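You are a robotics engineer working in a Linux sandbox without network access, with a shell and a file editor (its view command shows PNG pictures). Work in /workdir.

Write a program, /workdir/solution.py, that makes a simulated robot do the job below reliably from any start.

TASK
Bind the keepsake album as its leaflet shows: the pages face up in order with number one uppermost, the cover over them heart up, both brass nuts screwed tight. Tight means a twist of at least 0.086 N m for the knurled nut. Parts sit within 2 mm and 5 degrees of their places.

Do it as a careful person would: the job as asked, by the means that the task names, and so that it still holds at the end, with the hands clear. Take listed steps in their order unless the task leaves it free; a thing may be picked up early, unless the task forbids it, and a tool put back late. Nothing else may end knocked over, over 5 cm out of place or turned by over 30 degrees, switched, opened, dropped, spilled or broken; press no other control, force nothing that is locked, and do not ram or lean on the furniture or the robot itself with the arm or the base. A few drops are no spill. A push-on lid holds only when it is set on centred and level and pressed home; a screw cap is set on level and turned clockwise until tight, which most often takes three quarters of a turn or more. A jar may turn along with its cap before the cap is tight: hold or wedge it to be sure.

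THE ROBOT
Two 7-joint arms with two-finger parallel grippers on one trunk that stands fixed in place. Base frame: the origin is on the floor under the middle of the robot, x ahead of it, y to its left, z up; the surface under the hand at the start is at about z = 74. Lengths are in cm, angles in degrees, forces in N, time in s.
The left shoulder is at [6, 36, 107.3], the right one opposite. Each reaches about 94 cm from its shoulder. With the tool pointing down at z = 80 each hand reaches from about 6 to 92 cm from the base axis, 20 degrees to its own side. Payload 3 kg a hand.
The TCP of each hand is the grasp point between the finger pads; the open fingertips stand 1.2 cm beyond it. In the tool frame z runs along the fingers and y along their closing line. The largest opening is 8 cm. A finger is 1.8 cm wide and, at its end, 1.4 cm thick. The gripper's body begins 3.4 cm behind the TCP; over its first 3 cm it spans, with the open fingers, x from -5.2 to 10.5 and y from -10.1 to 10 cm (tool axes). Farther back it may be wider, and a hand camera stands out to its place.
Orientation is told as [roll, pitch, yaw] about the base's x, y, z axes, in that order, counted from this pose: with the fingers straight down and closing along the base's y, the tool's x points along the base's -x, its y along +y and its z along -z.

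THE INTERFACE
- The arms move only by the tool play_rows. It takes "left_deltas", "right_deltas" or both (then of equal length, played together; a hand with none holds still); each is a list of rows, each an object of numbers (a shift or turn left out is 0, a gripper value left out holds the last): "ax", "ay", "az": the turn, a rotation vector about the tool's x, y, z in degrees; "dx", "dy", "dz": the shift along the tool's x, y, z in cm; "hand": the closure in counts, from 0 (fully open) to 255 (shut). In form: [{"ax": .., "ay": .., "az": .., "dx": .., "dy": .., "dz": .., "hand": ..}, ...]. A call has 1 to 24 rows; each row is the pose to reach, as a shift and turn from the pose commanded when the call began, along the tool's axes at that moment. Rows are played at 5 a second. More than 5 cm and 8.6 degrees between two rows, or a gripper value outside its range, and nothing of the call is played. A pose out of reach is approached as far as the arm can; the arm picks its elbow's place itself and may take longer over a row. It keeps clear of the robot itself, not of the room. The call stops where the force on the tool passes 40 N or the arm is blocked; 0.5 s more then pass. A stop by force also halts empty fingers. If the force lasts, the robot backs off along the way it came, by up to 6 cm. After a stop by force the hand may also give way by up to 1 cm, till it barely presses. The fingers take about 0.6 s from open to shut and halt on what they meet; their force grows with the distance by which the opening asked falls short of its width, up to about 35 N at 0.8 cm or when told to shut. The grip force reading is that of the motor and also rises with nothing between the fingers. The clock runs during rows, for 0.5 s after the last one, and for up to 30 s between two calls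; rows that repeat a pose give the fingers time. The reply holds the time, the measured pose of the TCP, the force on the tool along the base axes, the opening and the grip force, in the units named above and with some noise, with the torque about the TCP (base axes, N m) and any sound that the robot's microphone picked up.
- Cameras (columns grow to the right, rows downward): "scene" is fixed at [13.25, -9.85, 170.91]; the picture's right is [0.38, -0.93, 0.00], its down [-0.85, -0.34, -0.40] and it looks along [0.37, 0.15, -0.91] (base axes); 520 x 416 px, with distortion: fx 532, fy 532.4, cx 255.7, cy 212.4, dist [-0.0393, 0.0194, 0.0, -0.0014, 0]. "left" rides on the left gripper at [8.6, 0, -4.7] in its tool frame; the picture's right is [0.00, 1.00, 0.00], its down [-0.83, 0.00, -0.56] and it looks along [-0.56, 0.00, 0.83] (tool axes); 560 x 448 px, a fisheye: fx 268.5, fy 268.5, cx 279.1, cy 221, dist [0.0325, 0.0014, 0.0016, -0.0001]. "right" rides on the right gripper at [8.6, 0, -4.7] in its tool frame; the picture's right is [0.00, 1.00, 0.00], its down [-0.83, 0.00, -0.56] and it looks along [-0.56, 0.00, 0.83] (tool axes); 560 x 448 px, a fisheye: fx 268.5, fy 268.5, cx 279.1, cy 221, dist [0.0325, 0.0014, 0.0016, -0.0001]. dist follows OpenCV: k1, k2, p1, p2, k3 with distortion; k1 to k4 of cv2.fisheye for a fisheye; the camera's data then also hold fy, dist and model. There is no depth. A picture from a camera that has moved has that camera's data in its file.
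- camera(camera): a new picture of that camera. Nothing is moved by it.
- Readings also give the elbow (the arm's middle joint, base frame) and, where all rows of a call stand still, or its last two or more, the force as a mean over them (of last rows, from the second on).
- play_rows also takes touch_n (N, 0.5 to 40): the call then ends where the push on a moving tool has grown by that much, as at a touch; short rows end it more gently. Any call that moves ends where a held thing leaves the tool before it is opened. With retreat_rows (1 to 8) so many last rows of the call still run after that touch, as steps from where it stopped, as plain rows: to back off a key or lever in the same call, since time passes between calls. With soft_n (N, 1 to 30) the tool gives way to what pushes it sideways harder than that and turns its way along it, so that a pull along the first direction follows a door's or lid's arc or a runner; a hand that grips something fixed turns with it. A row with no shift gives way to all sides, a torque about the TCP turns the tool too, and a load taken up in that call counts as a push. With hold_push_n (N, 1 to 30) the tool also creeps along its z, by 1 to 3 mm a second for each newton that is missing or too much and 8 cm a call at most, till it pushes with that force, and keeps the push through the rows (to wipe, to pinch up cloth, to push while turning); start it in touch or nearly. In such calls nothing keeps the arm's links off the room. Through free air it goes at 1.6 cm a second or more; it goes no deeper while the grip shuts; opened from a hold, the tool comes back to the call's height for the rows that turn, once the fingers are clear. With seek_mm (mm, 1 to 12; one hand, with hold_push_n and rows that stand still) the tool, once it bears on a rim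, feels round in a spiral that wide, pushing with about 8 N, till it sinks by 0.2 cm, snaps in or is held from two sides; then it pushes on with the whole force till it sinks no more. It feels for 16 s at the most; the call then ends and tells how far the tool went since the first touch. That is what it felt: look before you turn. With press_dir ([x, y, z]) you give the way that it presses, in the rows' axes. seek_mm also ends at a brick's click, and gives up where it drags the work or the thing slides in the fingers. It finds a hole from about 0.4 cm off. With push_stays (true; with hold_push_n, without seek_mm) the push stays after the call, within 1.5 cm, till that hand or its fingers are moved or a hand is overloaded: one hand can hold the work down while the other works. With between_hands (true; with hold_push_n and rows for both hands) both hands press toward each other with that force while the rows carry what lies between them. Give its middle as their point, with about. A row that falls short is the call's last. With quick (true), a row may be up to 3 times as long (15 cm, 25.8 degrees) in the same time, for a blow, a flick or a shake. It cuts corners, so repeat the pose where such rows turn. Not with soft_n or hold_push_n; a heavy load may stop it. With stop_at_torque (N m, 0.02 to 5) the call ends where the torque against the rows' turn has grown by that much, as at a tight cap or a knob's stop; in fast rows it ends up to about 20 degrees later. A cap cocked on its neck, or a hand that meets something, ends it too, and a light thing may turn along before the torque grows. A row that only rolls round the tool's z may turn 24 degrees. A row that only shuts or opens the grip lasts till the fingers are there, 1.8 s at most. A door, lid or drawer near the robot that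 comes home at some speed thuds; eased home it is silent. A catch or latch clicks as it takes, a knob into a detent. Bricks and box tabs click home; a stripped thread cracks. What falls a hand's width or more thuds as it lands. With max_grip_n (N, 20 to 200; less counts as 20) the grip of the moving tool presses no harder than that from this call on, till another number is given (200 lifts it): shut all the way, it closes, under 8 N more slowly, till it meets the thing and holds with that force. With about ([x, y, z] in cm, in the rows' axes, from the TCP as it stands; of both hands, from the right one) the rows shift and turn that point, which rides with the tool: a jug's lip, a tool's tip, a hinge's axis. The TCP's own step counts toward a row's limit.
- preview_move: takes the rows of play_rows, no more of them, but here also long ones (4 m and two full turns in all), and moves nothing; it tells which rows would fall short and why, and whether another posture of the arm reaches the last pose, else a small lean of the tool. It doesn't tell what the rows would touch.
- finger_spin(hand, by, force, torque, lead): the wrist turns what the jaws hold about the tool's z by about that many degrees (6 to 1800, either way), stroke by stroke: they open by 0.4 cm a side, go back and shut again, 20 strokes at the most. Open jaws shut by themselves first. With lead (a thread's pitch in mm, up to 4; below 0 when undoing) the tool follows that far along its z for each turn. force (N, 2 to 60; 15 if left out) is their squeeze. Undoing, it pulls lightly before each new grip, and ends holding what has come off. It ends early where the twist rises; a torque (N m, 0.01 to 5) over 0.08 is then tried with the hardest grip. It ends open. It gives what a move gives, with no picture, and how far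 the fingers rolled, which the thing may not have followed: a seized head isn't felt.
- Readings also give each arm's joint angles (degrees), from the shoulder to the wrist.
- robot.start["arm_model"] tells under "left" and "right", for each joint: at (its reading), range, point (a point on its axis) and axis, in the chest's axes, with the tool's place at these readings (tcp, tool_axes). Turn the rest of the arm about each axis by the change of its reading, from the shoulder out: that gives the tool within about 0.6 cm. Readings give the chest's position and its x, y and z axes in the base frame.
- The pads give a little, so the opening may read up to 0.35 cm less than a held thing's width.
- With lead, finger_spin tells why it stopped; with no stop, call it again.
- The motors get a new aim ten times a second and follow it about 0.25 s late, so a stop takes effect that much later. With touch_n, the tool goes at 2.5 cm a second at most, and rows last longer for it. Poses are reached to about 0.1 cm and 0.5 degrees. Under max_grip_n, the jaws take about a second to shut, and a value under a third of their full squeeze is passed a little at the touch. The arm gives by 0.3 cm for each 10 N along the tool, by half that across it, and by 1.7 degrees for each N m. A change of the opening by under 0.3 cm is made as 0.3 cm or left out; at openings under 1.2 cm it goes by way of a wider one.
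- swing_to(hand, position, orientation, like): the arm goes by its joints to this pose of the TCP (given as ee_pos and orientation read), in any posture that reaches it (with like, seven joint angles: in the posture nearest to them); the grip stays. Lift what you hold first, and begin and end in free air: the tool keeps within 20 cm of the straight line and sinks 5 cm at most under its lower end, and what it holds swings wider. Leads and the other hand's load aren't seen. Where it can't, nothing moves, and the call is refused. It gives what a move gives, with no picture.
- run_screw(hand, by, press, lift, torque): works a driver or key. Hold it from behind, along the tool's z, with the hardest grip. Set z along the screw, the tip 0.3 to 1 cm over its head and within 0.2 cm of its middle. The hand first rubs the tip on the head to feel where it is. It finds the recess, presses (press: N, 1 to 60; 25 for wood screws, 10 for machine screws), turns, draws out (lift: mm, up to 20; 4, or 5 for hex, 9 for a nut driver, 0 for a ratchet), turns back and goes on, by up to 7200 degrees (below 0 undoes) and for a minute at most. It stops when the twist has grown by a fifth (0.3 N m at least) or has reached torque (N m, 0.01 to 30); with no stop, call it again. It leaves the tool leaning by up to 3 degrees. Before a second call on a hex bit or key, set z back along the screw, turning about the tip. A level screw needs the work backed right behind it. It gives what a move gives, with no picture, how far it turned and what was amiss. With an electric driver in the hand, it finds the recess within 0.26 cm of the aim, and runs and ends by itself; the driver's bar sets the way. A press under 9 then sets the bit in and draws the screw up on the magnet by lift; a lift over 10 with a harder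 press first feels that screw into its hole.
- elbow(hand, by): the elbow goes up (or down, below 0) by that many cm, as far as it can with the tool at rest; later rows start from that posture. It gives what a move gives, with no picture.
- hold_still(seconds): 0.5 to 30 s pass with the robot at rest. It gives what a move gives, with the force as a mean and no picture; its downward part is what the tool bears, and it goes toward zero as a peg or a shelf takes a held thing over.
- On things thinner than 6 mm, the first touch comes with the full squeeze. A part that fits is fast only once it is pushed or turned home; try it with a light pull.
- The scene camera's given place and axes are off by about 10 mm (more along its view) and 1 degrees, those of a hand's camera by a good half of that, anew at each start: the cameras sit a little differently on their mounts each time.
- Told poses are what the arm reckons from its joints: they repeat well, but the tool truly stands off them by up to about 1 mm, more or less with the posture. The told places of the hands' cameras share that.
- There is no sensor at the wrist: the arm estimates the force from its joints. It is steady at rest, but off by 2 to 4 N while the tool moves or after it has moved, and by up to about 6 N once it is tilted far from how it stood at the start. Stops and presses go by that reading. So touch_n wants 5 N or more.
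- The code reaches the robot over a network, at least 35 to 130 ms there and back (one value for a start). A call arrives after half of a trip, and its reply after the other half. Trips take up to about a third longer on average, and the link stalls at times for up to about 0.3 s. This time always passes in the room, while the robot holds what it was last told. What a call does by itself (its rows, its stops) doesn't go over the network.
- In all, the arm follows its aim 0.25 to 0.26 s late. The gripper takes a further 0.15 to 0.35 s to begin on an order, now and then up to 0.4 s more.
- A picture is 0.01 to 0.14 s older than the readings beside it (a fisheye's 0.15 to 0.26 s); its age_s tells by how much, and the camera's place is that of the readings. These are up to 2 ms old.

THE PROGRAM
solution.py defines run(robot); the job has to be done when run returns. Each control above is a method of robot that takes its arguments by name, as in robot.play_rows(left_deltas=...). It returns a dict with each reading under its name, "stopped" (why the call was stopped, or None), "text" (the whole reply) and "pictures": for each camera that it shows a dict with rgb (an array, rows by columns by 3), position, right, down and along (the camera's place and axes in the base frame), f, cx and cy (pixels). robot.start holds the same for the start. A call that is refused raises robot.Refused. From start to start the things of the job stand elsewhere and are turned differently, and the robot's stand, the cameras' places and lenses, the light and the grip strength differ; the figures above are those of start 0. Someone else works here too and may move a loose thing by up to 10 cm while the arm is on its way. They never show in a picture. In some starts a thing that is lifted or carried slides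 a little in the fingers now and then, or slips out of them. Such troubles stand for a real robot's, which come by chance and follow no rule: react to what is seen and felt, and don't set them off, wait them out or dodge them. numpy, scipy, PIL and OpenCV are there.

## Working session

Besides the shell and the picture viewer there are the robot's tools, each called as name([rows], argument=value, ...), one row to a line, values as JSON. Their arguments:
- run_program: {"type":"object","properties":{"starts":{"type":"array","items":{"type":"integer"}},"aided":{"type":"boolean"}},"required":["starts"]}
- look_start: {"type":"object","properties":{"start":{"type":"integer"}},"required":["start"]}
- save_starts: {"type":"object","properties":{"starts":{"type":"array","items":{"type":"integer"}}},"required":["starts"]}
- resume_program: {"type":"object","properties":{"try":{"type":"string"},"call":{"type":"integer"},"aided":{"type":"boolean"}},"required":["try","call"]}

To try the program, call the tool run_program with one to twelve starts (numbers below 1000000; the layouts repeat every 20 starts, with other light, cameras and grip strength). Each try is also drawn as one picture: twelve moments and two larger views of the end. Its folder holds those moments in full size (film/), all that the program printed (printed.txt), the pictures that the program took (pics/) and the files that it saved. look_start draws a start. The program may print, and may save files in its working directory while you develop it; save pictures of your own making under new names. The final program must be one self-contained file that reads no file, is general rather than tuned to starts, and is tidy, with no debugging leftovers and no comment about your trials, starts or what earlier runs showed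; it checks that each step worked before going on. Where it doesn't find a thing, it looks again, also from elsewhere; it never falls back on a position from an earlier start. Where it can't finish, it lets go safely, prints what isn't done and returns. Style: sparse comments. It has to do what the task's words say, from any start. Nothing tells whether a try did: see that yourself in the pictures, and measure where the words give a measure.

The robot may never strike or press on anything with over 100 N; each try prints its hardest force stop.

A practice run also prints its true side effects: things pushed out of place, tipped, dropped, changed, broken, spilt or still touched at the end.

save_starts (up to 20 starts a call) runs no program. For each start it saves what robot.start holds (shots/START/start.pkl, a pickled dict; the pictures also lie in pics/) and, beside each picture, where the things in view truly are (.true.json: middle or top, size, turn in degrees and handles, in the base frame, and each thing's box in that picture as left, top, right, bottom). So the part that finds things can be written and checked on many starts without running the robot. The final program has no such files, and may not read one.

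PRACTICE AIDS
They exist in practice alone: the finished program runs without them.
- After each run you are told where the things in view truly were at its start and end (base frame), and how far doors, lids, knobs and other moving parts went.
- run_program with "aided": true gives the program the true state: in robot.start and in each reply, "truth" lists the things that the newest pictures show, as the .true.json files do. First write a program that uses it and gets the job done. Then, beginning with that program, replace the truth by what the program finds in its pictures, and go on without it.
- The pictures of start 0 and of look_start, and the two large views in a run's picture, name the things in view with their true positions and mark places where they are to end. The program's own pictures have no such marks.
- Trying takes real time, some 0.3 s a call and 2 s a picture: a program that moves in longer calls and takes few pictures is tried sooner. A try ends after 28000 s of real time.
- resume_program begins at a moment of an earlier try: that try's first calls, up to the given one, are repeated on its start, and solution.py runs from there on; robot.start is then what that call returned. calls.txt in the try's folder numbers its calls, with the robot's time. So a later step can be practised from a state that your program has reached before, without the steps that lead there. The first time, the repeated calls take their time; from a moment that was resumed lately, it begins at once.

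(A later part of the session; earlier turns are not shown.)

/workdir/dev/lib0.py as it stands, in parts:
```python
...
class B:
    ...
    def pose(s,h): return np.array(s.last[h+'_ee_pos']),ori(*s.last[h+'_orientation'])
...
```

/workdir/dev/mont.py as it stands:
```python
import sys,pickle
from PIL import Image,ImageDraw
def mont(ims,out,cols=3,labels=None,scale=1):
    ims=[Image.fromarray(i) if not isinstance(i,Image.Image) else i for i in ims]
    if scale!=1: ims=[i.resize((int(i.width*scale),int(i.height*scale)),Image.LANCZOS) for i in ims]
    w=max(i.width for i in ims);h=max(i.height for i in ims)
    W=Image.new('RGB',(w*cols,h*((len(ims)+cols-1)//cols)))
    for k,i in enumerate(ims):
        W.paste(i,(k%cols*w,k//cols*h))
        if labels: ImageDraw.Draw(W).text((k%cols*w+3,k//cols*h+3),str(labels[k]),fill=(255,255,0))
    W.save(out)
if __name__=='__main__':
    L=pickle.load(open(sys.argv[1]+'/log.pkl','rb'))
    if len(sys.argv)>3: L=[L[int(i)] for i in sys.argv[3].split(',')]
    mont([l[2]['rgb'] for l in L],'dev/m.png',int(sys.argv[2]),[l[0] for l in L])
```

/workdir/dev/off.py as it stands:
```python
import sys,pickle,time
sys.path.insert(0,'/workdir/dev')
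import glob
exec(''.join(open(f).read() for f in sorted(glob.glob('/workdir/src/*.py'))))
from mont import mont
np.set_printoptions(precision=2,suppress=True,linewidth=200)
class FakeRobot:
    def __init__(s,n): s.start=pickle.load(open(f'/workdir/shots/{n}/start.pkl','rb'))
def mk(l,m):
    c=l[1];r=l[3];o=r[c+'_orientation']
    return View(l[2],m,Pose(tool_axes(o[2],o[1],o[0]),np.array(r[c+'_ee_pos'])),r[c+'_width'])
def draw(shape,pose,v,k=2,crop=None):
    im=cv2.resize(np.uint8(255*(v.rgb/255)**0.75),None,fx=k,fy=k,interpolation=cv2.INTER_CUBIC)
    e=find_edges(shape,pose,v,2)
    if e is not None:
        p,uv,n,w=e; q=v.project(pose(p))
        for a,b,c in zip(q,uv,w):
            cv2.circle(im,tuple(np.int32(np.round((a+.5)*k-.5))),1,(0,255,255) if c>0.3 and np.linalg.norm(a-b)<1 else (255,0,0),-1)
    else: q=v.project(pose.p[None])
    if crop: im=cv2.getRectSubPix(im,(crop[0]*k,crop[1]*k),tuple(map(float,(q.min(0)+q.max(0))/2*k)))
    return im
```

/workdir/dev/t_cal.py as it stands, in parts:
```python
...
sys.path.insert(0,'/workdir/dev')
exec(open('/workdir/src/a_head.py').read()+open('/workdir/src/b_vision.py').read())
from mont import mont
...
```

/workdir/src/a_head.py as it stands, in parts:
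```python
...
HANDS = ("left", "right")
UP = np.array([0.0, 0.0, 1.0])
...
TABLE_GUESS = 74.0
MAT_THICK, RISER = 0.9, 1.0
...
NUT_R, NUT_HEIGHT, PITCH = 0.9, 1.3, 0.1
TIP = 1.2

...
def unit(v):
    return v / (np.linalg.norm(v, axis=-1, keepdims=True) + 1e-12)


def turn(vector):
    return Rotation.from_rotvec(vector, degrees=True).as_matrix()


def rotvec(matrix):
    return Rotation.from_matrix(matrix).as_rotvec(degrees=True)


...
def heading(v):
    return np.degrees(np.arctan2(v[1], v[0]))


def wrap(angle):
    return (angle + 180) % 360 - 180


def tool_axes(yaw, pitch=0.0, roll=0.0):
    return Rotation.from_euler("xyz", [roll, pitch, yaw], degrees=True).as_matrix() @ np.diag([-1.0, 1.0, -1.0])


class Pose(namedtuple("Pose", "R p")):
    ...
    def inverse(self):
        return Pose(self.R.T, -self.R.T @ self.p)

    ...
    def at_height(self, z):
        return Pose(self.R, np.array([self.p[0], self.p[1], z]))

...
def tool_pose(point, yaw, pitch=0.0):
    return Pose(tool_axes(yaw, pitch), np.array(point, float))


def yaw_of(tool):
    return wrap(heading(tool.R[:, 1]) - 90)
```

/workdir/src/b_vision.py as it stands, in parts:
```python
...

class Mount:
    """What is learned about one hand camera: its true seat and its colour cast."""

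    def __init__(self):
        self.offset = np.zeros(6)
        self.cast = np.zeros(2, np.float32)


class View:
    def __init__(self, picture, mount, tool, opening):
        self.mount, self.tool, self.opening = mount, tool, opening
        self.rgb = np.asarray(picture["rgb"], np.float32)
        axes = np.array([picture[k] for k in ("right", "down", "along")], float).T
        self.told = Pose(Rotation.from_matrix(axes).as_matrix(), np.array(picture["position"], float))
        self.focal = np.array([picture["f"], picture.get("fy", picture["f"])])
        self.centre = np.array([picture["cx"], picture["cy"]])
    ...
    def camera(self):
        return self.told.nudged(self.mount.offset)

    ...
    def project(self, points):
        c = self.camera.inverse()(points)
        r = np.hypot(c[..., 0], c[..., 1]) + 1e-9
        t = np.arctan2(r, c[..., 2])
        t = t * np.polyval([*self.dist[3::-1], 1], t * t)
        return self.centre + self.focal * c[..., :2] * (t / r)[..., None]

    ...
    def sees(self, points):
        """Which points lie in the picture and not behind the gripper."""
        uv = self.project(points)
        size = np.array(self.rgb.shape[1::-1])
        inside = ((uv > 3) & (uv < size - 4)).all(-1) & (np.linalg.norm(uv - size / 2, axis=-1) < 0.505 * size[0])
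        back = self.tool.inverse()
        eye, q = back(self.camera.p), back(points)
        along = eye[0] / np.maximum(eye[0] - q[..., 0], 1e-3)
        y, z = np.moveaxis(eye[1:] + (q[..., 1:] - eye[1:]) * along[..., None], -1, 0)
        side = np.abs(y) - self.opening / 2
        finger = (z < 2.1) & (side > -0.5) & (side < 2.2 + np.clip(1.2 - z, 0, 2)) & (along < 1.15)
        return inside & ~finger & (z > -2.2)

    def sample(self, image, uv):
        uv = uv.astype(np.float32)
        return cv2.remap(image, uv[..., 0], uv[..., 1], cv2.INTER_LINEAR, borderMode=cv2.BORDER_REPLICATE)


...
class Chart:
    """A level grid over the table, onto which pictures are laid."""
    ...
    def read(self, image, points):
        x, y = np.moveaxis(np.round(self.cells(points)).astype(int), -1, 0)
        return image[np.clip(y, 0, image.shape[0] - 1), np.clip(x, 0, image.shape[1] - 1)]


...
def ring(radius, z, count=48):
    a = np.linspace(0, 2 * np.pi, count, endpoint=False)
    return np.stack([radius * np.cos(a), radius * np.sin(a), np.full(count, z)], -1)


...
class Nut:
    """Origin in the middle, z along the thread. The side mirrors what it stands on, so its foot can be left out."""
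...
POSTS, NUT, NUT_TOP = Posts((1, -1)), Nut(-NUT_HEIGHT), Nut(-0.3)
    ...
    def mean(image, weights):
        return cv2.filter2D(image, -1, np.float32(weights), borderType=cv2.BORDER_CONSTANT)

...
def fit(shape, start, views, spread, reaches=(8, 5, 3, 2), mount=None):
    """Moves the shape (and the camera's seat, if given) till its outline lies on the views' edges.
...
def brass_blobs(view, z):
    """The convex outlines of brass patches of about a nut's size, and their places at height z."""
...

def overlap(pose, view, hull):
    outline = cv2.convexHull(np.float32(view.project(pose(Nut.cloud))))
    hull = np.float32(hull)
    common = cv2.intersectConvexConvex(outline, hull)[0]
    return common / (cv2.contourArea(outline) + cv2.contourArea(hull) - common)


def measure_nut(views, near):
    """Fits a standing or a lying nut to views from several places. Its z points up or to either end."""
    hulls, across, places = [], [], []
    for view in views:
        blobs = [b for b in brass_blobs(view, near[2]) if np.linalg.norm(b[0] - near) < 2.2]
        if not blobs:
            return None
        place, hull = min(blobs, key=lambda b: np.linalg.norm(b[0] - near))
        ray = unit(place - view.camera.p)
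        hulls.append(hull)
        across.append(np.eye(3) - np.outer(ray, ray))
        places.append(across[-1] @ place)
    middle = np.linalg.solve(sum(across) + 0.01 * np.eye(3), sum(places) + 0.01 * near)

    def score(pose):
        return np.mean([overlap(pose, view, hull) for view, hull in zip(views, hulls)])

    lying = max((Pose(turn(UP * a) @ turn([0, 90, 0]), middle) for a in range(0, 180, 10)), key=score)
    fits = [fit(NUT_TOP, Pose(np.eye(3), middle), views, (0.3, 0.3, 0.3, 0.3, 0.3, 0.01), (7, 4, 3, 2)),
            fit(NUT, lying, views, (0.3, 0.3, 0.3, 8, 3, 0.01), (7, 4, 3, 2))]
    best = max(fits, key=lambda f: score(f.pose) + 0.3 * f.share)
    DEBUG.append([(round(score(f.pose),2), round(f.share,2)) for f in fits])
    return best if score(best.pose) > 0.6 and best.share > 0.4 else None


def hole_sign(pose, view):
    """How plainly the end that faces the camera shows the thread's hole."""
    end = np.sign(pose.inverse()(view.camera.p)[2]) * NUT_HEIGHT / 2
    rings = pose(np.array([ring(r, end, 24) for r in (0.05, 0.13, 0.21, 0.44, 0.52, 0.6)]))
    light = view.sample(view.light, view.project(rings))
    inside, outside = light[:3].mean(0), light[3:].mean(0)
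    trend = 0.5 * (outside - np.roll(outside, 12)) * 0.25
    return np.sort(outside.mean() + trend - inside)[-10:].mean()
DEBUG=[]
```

View /workdir/dev/m.png

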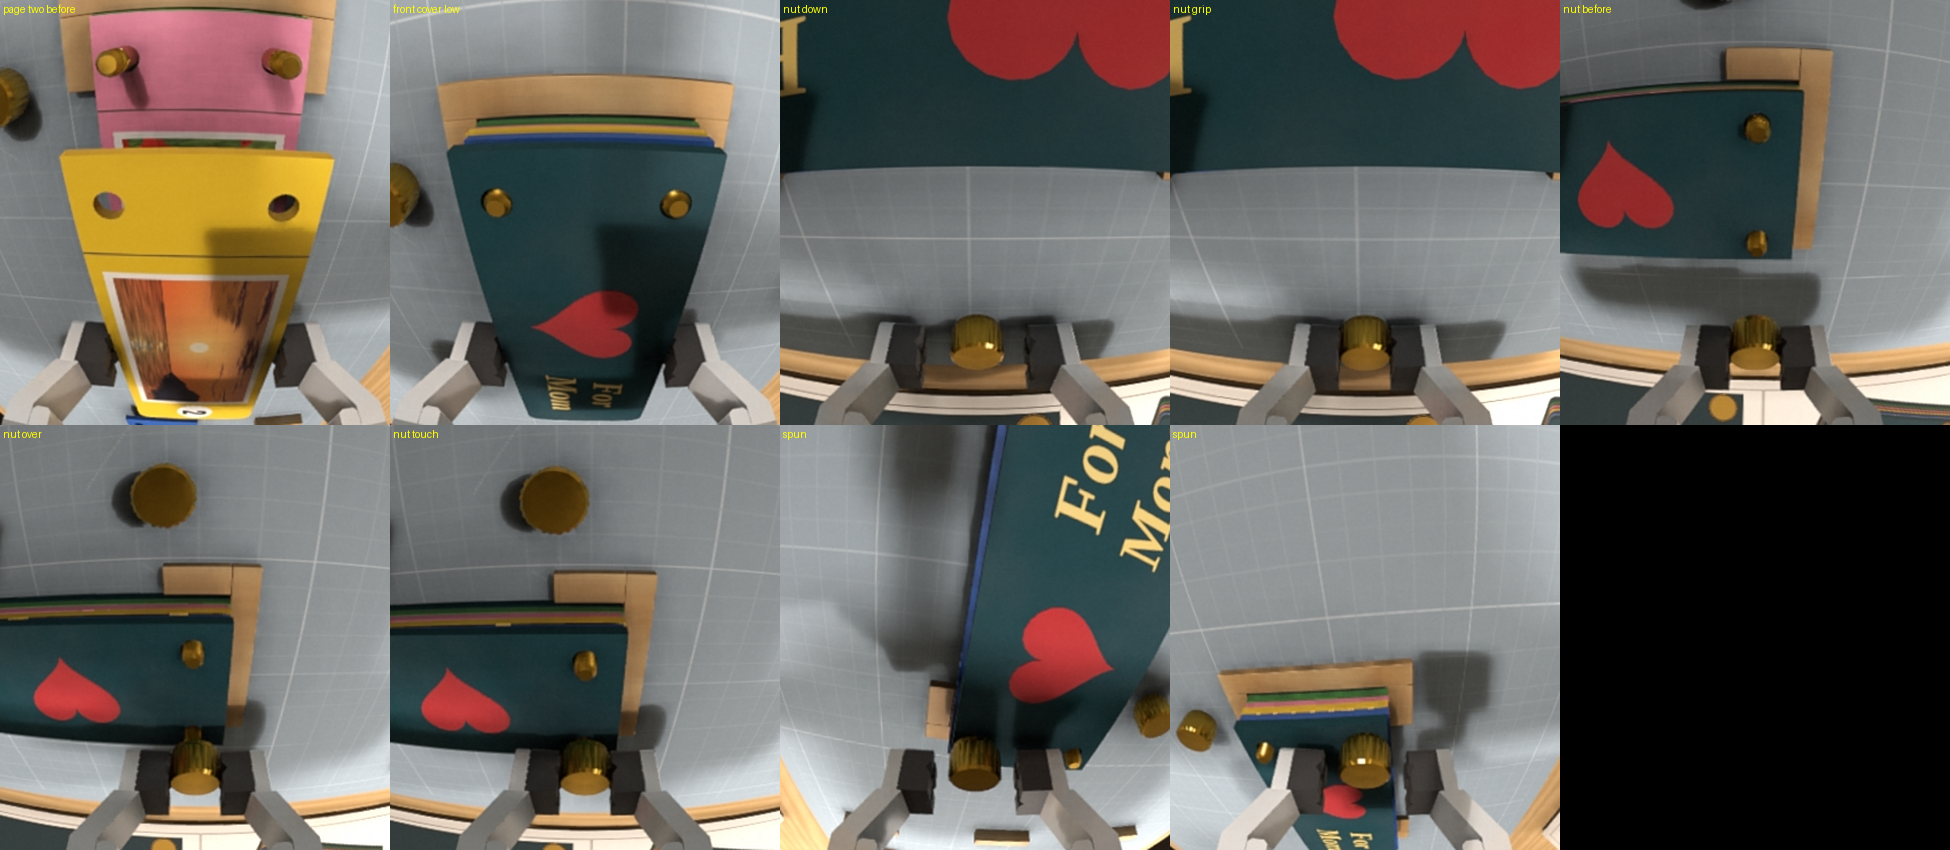

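```bash
cd /workdir && python3 - <<'E'
s=open('src/b_vision.py').read()
s=s.replace('''class Mount:
    """What is learned about one hand camera: its true seat and its colour cast."""

    def __init__(self):
        self.offset = np.zeros(6)
        self.cast = np.zeros(2, np.float32)


class View:
    def __init__(self, picture, mount, tool, opening):
        self.mount, self.tool, self.opening = mount, tool, opening
        self.rgb = np.asarray(picture["rgb"], np.float32)
        axes = np.array([picture[k] for k in ("right", "down", "along")], float).T
        self.told = Pose(Rotation.from_matrix(axes).as_matrix(), np.array(picture["position"], float))
''','''def told_pose(picture):
    axes = np.array([picture[k] for k in ("right", "down", "along")], float).T
    return Pose(Rotation.from_matrix(axes).as_matrix(), np.array(picture["position"], float))


class Mount:
    """A hand camera's told seat on the tool, and what is learned: its true offset and its colour cast."""

    def __init__(self, seat):
        self.seat = seat
        self.offset = np.zeros(6)
        self.cast = np.zeros(2, np.float32)


class View:
    def __init__(self, picture, mount, opening):
        self.mount, self.opening = mount, opening
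        self.rgb = np.asarray(picture["rgb"], np.float32)
        self.told = told_pose(picture)
        self.tool = self.told @ mount.seat.inverse()
''')
s=s.replace('(side > -0.5) & (side < 2.2','(side > -0.15) & (side < 2.2')
old=s[s.index('def overlap('):]
new='''def overlap(pose, view, hull):
    outline = cv2.convexHull(np.float32(view.project(pose(Nut.cloud))))
    hull = np.float32(hull)
    common = cv2.intersectConvexConvex(outline, hull)[0]
    return common / (cv2.contourArea(outline) + cv2.contourArea(hull) - common)


def stripes(view, top):
    """How strongly the surface at a point is grooved, and the heading of the grooves."""
    chart = Chart(top, 0.8, top[2], 30)
    light = view.sample(view.light, view.project(chart.points))
    gy, gx = np.gradient(light - cv2.GaussianBlur(light, (0, 0), 3))
    inner = np.linalg.norm(chart.points - top, axis=-1) < 0.6
    sway = np.mean((gx + 1j * gy)[inner] ** 2)
    return np.sqrt(np.abs(sway)), np.angle(sway, deg=True) / 2 + 90


def measure_nut(views, near):
    """Fits a standing or a lying nut to views from several places. Its z points up or to either end."""
    hulls, across, places = [], [], []
    for view in views:
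        blobs = [b for b in brass_blobs(view, near[2]) if np.linalg.norm(b[0] - near) < 2.2]
        if not blobs:
            return None
        place, hull = min(blobs, key=lambda b: np.linalg.norm(b[0] - near))
        ray = unit(place - view.camera.p)
        hulls.append(hull)
        across.append(np.eye(3) - np.outer(ray, ray))
        places.append(across[-1] @ place)
    middle = np.linalg.solve(sum(across) + 0.01 * np.eye(3), sum(places) + 0.01 * near)

    def match(pose):
        return np.mean([overlap(pose, view, hull) for view, hull in zip(views, hulls)])

    lying = max((Pose(turn(UP * a) @ turn([0, 90, 0]), middle) for a in range(0, 180, 10)), key=match)
    lying = fit(NUT, lying, views, (0.3, 0.3, 0.3, 8, 3, 0.01), (7, 4, 3, 2))
    standing = fit(NUT_TOP, Pose(np.eye(3), middle), views, (0.3, 0.3, 0.3, 0.3, 0.3, 0.01), (7, 4, 3, 2))
    grooves = np.median([stripes(view, standing.pose([0, 0, NUT_HEIGHT / 2]))[0] for view in views])
    evidence = match(lying.pose) - match(standing.pose) + 0.3 * (lying.share - standing.share) + 8 * (grooves - 0.02)
    best = lying if evidence > 0 else standing
    return best.pose if match(best.pose) > 0.55 and best.share > 0.4 else None


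def hole_contrast(pose, view):
    """How much darker than its rim the middle of the end that faces the camera is."""
    end = np.sign(pose.inverse()(view.camera.p)[2]) * NUT_HEIGHT / 2
    rings = pose(np.array([ring(r, end, 24) for r in (0.05, 0.13, 0.21, 0.44, 0.52, 0.6)]))
    light = view.sample(view.light, view.project(rings))
    inside, outside = light[:3].mean(0), light[3:].mean(0)
    expected = outside.mean() + (outside - np.roll(outside, 12)) / 8
    return np.sort(expected - inside)[-10:].mean()


def closed_end(pose, views):
    """The direction of the nut's closed end, from the views that face one of its ends best."""
    axis = pose.R[:, 2]
    facing = np.array([axis @ unit(view.camera.p - pose.p) for view in views])
    useful = np.flatnonzero(np.abs(facing) > 0.6 * np.abs(facing).max())
    votes = [facing[k] * np.clip(0.22 - hole_contrast(pose, views[k]), -0.3, 0.3) for k in useful]
    return axis if sum(votes) > 0 else -axis
'''
s=s.replace(old,new)
open('src/b_vision.py','w').write(s)
o=open('dev/off.py').read()
o=o.replace('''    c=l[1];r=l[3];o=r[c+'_orientation']
    return View(l[2],m,Pose(tool_axes(o[2],o[1],o[0]),np.array(r[c+'_ee_pos'])),r[c+'_width'])''','''    return View(l[2],m,l[3][l[1]+'_width'])
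SEAT=Pose(Rotation.from_matrix(np.array([[0,1,0],[-0.8272,0,-0.5619],[-0.5619,0,0.8272]]).T).as_matrix(),np.array([8.55,0,-4.78]))''')
open('dev/off.py','w').write(o)
E
cat > /tmp/t.py <<'E'
exec(open('/workdir/dev/off.py').read())
for n in (0,1,2,3):
  r=FakeRobot(n)
  for c in HANDS:
    o=r.start[c+'_orientation']; t=Pose(tool_axes(o[2],o[1],o[0]),np.array(r.start[c+'_ee_pos'])); q=t.inverse()@told_pose(r.start['pictures'][c]); print(q.p,rotvec(q.R))
for s in (6,11,17,12):
    L=pickle.load(open(f'/workdir/runs/005_start{s}/log.pkl','rb'))
    M={}
    for c,(o,k) in pickle.load(open(f'/tmp/M{s}.pkl','rb')).items(): m=M[c]=Mount(SEAT); m.offset=o; m.cast=k
    seen=[np.array(t['centre']) for l in L for t in l[3]['truth'] if t['name']=='knurled nut']; nuts=[]
    for n in seen:
        if all(np.linalg.norm(n-m)>1 for m in nuts): nuts.append(n)
    N=[l for l in L if l[0]=='nut']
    for k,n in enumerate(nuts[:2]):
        V=[mk(l,M[l[1]]) for l in N[4*k:4*k+4]]
        f=measure_nut(V,np.array([n[0]+.4,n[1]-.4,75.6]))
        print(n,f.p,closed_end(f,V),np.array([stripes(v,f.p+[0,0,.65]) for v in V]).T*[[100],[1]])
E
python3 /tmp/t.py
```

```text
[ 8.55  0.02 -4.73] [-26.81 -26.78  87.03]
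[ 8.57  0.02 -4.71] [-26.79 -26.8   87.13]
[ 8.6   0.   -4.74] [-26.73 -26.82  87.03]
[ 8.58 -0.01 -4.72] [-26.74 -26.81  86.98]
[ 8.55  0.03 -4.78] [-26.79 -26.78  87.12]
[ 8.58  0.01 -4.7 ] [-26.83 -26.77  87.09]
[ 8.58  0.05 -4.77] [-26.81 -26.97  87.04]
[ 8.57  0.   -4.71] [-26.81 -26.95  87.1 ]
[ 37.8 -17.5  75.5] [ 37.75 -17.52  75.41] [ 0. -0.  1.] [[  0.27   0.4    0.89   1.06]
 [105.95  51.15  52.47 141.64]]
[ 28.1 -25.   74.9] [ 28.1  -25.07  74.69] [-0.99 -0.06  0.1 ] [[  3.49   7.55   8.11   6.79]
 [179.44 179.08 178.96 176.66]]
[30.9  3.  74.6] [30.87  2.97 74.56] [ 0. -0. -1.] [[  2.92   4.85   2.33   2.76]
 [106.23  50.6  145.81  79.84]]
[35.7 -5.3 75.5] [35.67 -5.33 75.5 ] [-0. -0.  1.] [[  0.44   0.56   1.01   1.58]
 [ 78.64 145.38 132.45  67.67]]
[ 28.3 -23.9  74.9] [ 28.28 -23.91  74.96] [-1.   -0.05  0.01] [[  4.74  10.27   4.42   3.81]
 [  2.66   1.09 176.65   2.34]]
[ 28.3 -13.7  74.6] [ 28.32 -13.75  74.6 ] [-0. -0.  1.] [[  0.61   0.38   0.49   0.78]
 [ 82.86  57.63 120.31 110.65]]
[41.1 -1.6 75.5] [41.12 -1.63 75.56] [-0. -0.  1.] [[  0.32   0.65   1.36   1.54]
 [ 85.13 120.45  87.12  50.91]]
[ 64.4 -26.4  74.6] [ 64.41 -26.35  74.59] [ 0. -0.  1.] [[  0.36   0.45   0.31   0.26]
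 [ 58.93  33.86  85.58 127.44]]
```

```bash
cd /workdir && python3 - <<'E'
s=open('src/b_vision.py').read()
s=s.replace('''    """How strongly the surface at a point is grooved, and the heading of the grooves."""''','''    """How strongly the surface round a point is grooved, all one way."""''')
s=s.replace('''    inner = np.linalg.norm(chart.points - top, axis=-1) < 0.6
    sway = np.mean((gx + 1j * gy)[inner] ** 2)
    return np.sqrt(np.abs(sway)), np.angle(sway, deg=True) / 2 + 90''','''    band = np.abs(np.linalg.norm(chart.points - top, axis=-1) - 0.54) < 0.09
    return np.sqrt(np.abs(np.mean((gx + 1j * gy)[band] ** 2)))''')
s=s.replace("NUT_HEIGHT / 2]))[0] for view in views])","NUT_HEIGHT / 2])) for view in views])")
open('src/b_vision.py','w').write(s)
E
sed -i 's/\.T\*\[\[100\],\[1\]\]/*100/' /tmp/t.py; python3 /tmp/t.py | tail -8
cat > src/c_arm.py <<'E'


# ---------------------------------------------------------------- arms

class Arm:
    def __init__(self, robot, side, readings):
        self.robot, self.side, self.readings = robot, side, readings
        self.sign = 1 if side == "left" else -1
        self.model = {k: np.array(v, float) for k, v in robot.start["arm_model"][side].items()}
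        self.chest = Pose(np.array(readings["chest axes"]).T, np.array(readings["chest position"]))
        self.shoulder = self.chest(self.model["point"][0])
        self.mount = Mount(self.tool.inverse() @ told_pose(robot.start["pictures"][side]))
        self.mat = TABLE_GUESS + MAT_THICK
        self.aim = self.tool
        self.calibrated = self.parked = False

    def read(self, name):
        return np.array(self.readings[f"{self.side}_{name}"], float)

    @property
    def tool(self):
        roll, pitch, yaw = self.read("orientation")
        return Pose(tool_axes(yaw, pitch, roll), self.read("ee_pos"))

    @property
    def opening(self):
        return float(self.read("width"))

    def call(self, control, **arguments):
        reply = getattr(self.robot, control)(**arguments)
        self.readings.update(reply)
        return reply

    def look(self):
        self.call("hold_still", seconds=0.5)
        return View(self.robot.camera(camera=self.side)["pictures"][self.side], self.mount, self.opening)

    def forward(self, joints):
        m, pose = self.model, self.chest
        for R, point in zip(turn(m["axis"] * (joints - m["at"])[:, None]), m["point"]):
            pose = pose @ Pose(R, point - R @ point)
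        return pose @ Pose(m["tool_axes"].T, m["tcp"])

    def posture(self, pose):
        """Joint angles for a pose with the elbow as upright as may be, or None."""
        low, high = self.model["range"].T + np.array([[4], [-4]])
        bearing = -self.sign * heading(pose.p - self.shoulder)
        wrist = wrap(bearing + self.sign * yaw_of(pose) + 45) - 45
        rest = np.array([bearing, 25, 0, 125, 0, 35, wrist])

        def miss(joints):
            off = pose.inverse() @ self.forward(joints)
            return np.concatenate([off.p * 3, rotvec(off.R), (joints - rest) * [0.02, 0, 0.03, 0, 0.02, 0, 0]])

        for swivel in (0, 25, -25):
            start = np.clip(rest + swivel * np.array([1, 0, -1, 0, 1, 0, 0]), low + 1, high - 1)
            found = least_squares(miss, start, bounds=(low, high), xtol=1e-4, ftol=1e-4, max_nfev=40)
            if np.abs(found.fun[:6]).max() < 0.3:
                return found.x
        return None

    def reaches(self, *poses):
        return all(self.posture(pose) is not None for pose in poses)

    def play(self, poses, **options):
        """Plays the poses and rests at the last. True unless something stopped the arm."""
        poses = [*poses, poses[-1]]
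        self.parked = False
        for k in range(0, len(poses), 24):
            part = poses[k:k + 24]
            steps = [self.aim.inverse() @ pose for pose in part]
            rows = [dict(zip(("dx", "dy", "dz", "ax", "ay", "az"), map(float, [*s.p, *rotvec(s.R)]))) for s in steps]
            reply = self.call("play_rows", **{f"{self.side}_deltas": rows}, **options)
            if reply["stopped"] or "out of reach" in reply["text"]:
                self.aim = self.tool
                return False
            self.aim = part[-1]
        return True

    def glide(self, *poses, step=3.5, **options):
        """Straight lines through the poses."""
        path = [self.aim]
        for end in poses:
            start = path[-1]
            shift, spin = end.p - start.p, rotvec(start.R.T @ end.R)
            count = int(max(1, np.ceil(np.linalg.norm(shift) / step), np.ceil(np.linalg.norm(spin) / 7.5)))
            path += [Pose(start.R @ turn(spin * f), start.p + shift * f) for f in np.arange(1, count + 1) / count]
        return self.play(path[1:], **options)

    def lower(self, pose, step=0.15):
        """Feels its way down to a pose and gives how far short of it a firm touch came."""
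        for _ in range(4):
            before = self.tool.p[2]
            if self.glide(pose, step=step, touch_n=7):
                return 0.0
            if before - self.tool.p[2] < 0.12:
                break
        return float(self.tool.p[2] - pose.p[2])

    def rise(self, height):
        """Straight up, till the TCP is at least that far over the mat."""
        if self.aim.p[2] < self.mat + height:
            self.glide(self.aim.at_height(self.mat + height), step=1.5)

    def swing(self, pose):
        joints = self.posture(pose)
        if joints is None:
            return False
        angles = Rotation.from_matrix(pose.R @ tool_axes(0)).as_euler("xyz", degrees=True)
        try:
            reply = self.call("swing_to", hand=self.side, position=pose.p.tolist(),
                              orientation=angles.tolist(), like=joints.tolist())
        except self.robot.Refused:
            return False
        self.parked = False
        self.aim = self.tool if reply["stopped"] else pose
        return not reply["stopped"]

    def move(self, pose):
        """Near poses in a line, far ones by the joints, well over the table."""
        if np.linalg.norm(pose.p - self.aim.p) < 14 and np.linalg.norm(rotvec(self.aim.R.T @ pose.R)) < 32:
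            return self.glide(pose)
        self.rise(SWING_HEIGHT)
        over = pose.at_height(max(pose.p[2], self.mat + SWING_HEIGHT))
        return self.swing(over) and (over.p[2] == pose.p[2] or self.glide(pose))

    def carry(self, pose, height):
        """Takes a held thing low over the table to above a pose."""
        over = pose.at_height(max(pose.p[2], self.mat + height))
        joints = self.posture(over)
        if joints is None:
            return False
        self.rise(height)
        if abs(joints[6] - self.read("joint angles")[6]) > 150:
            return self.move(over)
        return self.glide(over, step=2.5)

    def park(self):
        if not self.parked:
            self.rise(SWING_HEIGHT)
            self.parked = self.swing(tool_pose(self.shoulder + [34, 0, 20], 0))

    def grip(self, opening, force=20):
        row = {"hand": float(np.clip(255 * (1 - opening / 8), 0, 255))}
        self.call("play_rows", **{f"{self.side}_deltas": [row] * 2}, max_grip_n=force)
        return self.opening

    def holds(self, width):
        return abs(self.opening - width + 0.08) < 0.3
E
sed -i 's/^TIP = 1.2$/TIP = 1.2\nSWING_HEIGHT, CARRY_HEIGHT = 9.0, 5.2/' src/a_head.py
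```

```text
[ 37.8 -17.5  75.5] [ 37.75 -17.52  75.41] [ 0. -0.  1.] [0.63 0.5  1.1  1.08]
[ 28.1 -25.   74.9] [ 28.1  -25.07  74.69] [-0.99 -0.06  0.1 ] [1.47 2.89 3.47 2.15]
[30.9  3.  74.6] [30.87  2.97 74.56] [ 0. -0. -1.] [0.74 1.35 1.68 1.25]
[35.7 -5.3 75.5] [35.67 -5.33 75.5 ] [-0. -0.  1.] [0.9  0.59 0.75 1.48]
[ 28.3 -23.9  74.9] [ 28.28 -23.91  74.96] [-1.   -0.05  0.01] [2.89 7.23 3.1  2.92]
[ 28.3 -13.7  74.6] [ 28.32 -13.75  74.6 ] [-0. -0.  1.] [0.98 0.81 0.54 1.09]
[41.1 -1.6 75.5] [41.12 -1.63 75.56] [-0. -0.  1.] [0.71 0.81 1.19 1.82]
[ 64.4 -26.4  74.6] [ 64.41 -26.35  74.59] [ 0. -0.  1.] [0.29 0.48 0.42 0.39]
```

```bash
cd /workdir && python3 - <<'E'
s=open('src/b_vision.py').read()
old=s[s.index('def stripes('):s.index('def measure_nut(')]
s=s.replace(old,'''def knurling(lying, view):
    """How plainly grooves run along the upper side of a nut that is taken to lie."""
    x, z = np.meshgrid(np.radians(np.arange(-35, 36, 2.0)), np.arange(-0.45, 0.46, 0.03))
    x = x + np.arctan2(*lying.inverse()(view.camera.p)[1::-1])
    light = view.sample(view.light, view.project(lying(np.stack([NUT_R * np.cos(x), NUT_R * np.sin(x), z], -1))))
    along, across = np.gradient(light - cv2.GaussianBlur(light, (0, 0), 3))
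    return np.median(np.abs(across)) - np.median(np.abs(along))


''')
s=s.replace("np.median([stripes(view, standing.pose([0, 0, NUT_HEIGHT / 2])) for view in views])","np.median([knurling(lying.pose, view) for view in views])")
s=s.replace("    best = lying if evidence","    DBG=print(np.array([knurling(lying.pose, view) for view in views])*100,evidence)\n    best = lying if evidence")
open('src/b_vision.py','w').write(s)
E
sed -i 's/,np.array(\[stripes.*$/)/' /tmp/t.py; python3 /tmp/t.py | tail -16
```

```text
[-0.03 -0.09  0.35  0.45] -0.161523433449299
[ 37.8 -17.5  75.5] [ 37.75 -17.52  75.41] [ 0. -0.  1.]
[1.41 1.79 2.31 1.21] -0.009637018809263743
[ 28.1 -25.   74.9] [ 28.23 -25.05  74.44] [0. 0. 1.]
[-0.56 -0.25  0.35 -0.05] -0.28353874305490645
[30.9  3.  74.6] [30.87  2.97 74.56] [ 0. -0. -1.]
[-0.14  0.02  0.11 -0.05] -0.24311816799048835
[35.7 -5.3 75.5] [35.67 -5.33 75.5 ] [-0. -0.  1.]
[2.26 4.62 3.38 2.5 ] 0.17657471832335694
[ 28.3 -23.9  74.9] [ 28.28 -23.91  74.96] [-1.   -0.05  0.01]
[-0.06 -0.03  0.13  0.1 ] -0.24402606385730857
[ 28.3 -13.7  74.6] [ 28.32 -13.75  74.6 ] [-0. -0.  1.]
[0.05 0.25 0.07 0.19] -0.24774697516329958
[41.1 -1.6 75.5] [41.12 -1.63 75.56] [-0. -0.  1.]
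[-0.04 -0.07  0.12  0.01] -0.3100823625192921
[ 64.4 -26.4  74.6] [ 64.41 -26.35  74.59] [ 0. -0.  1.]
```

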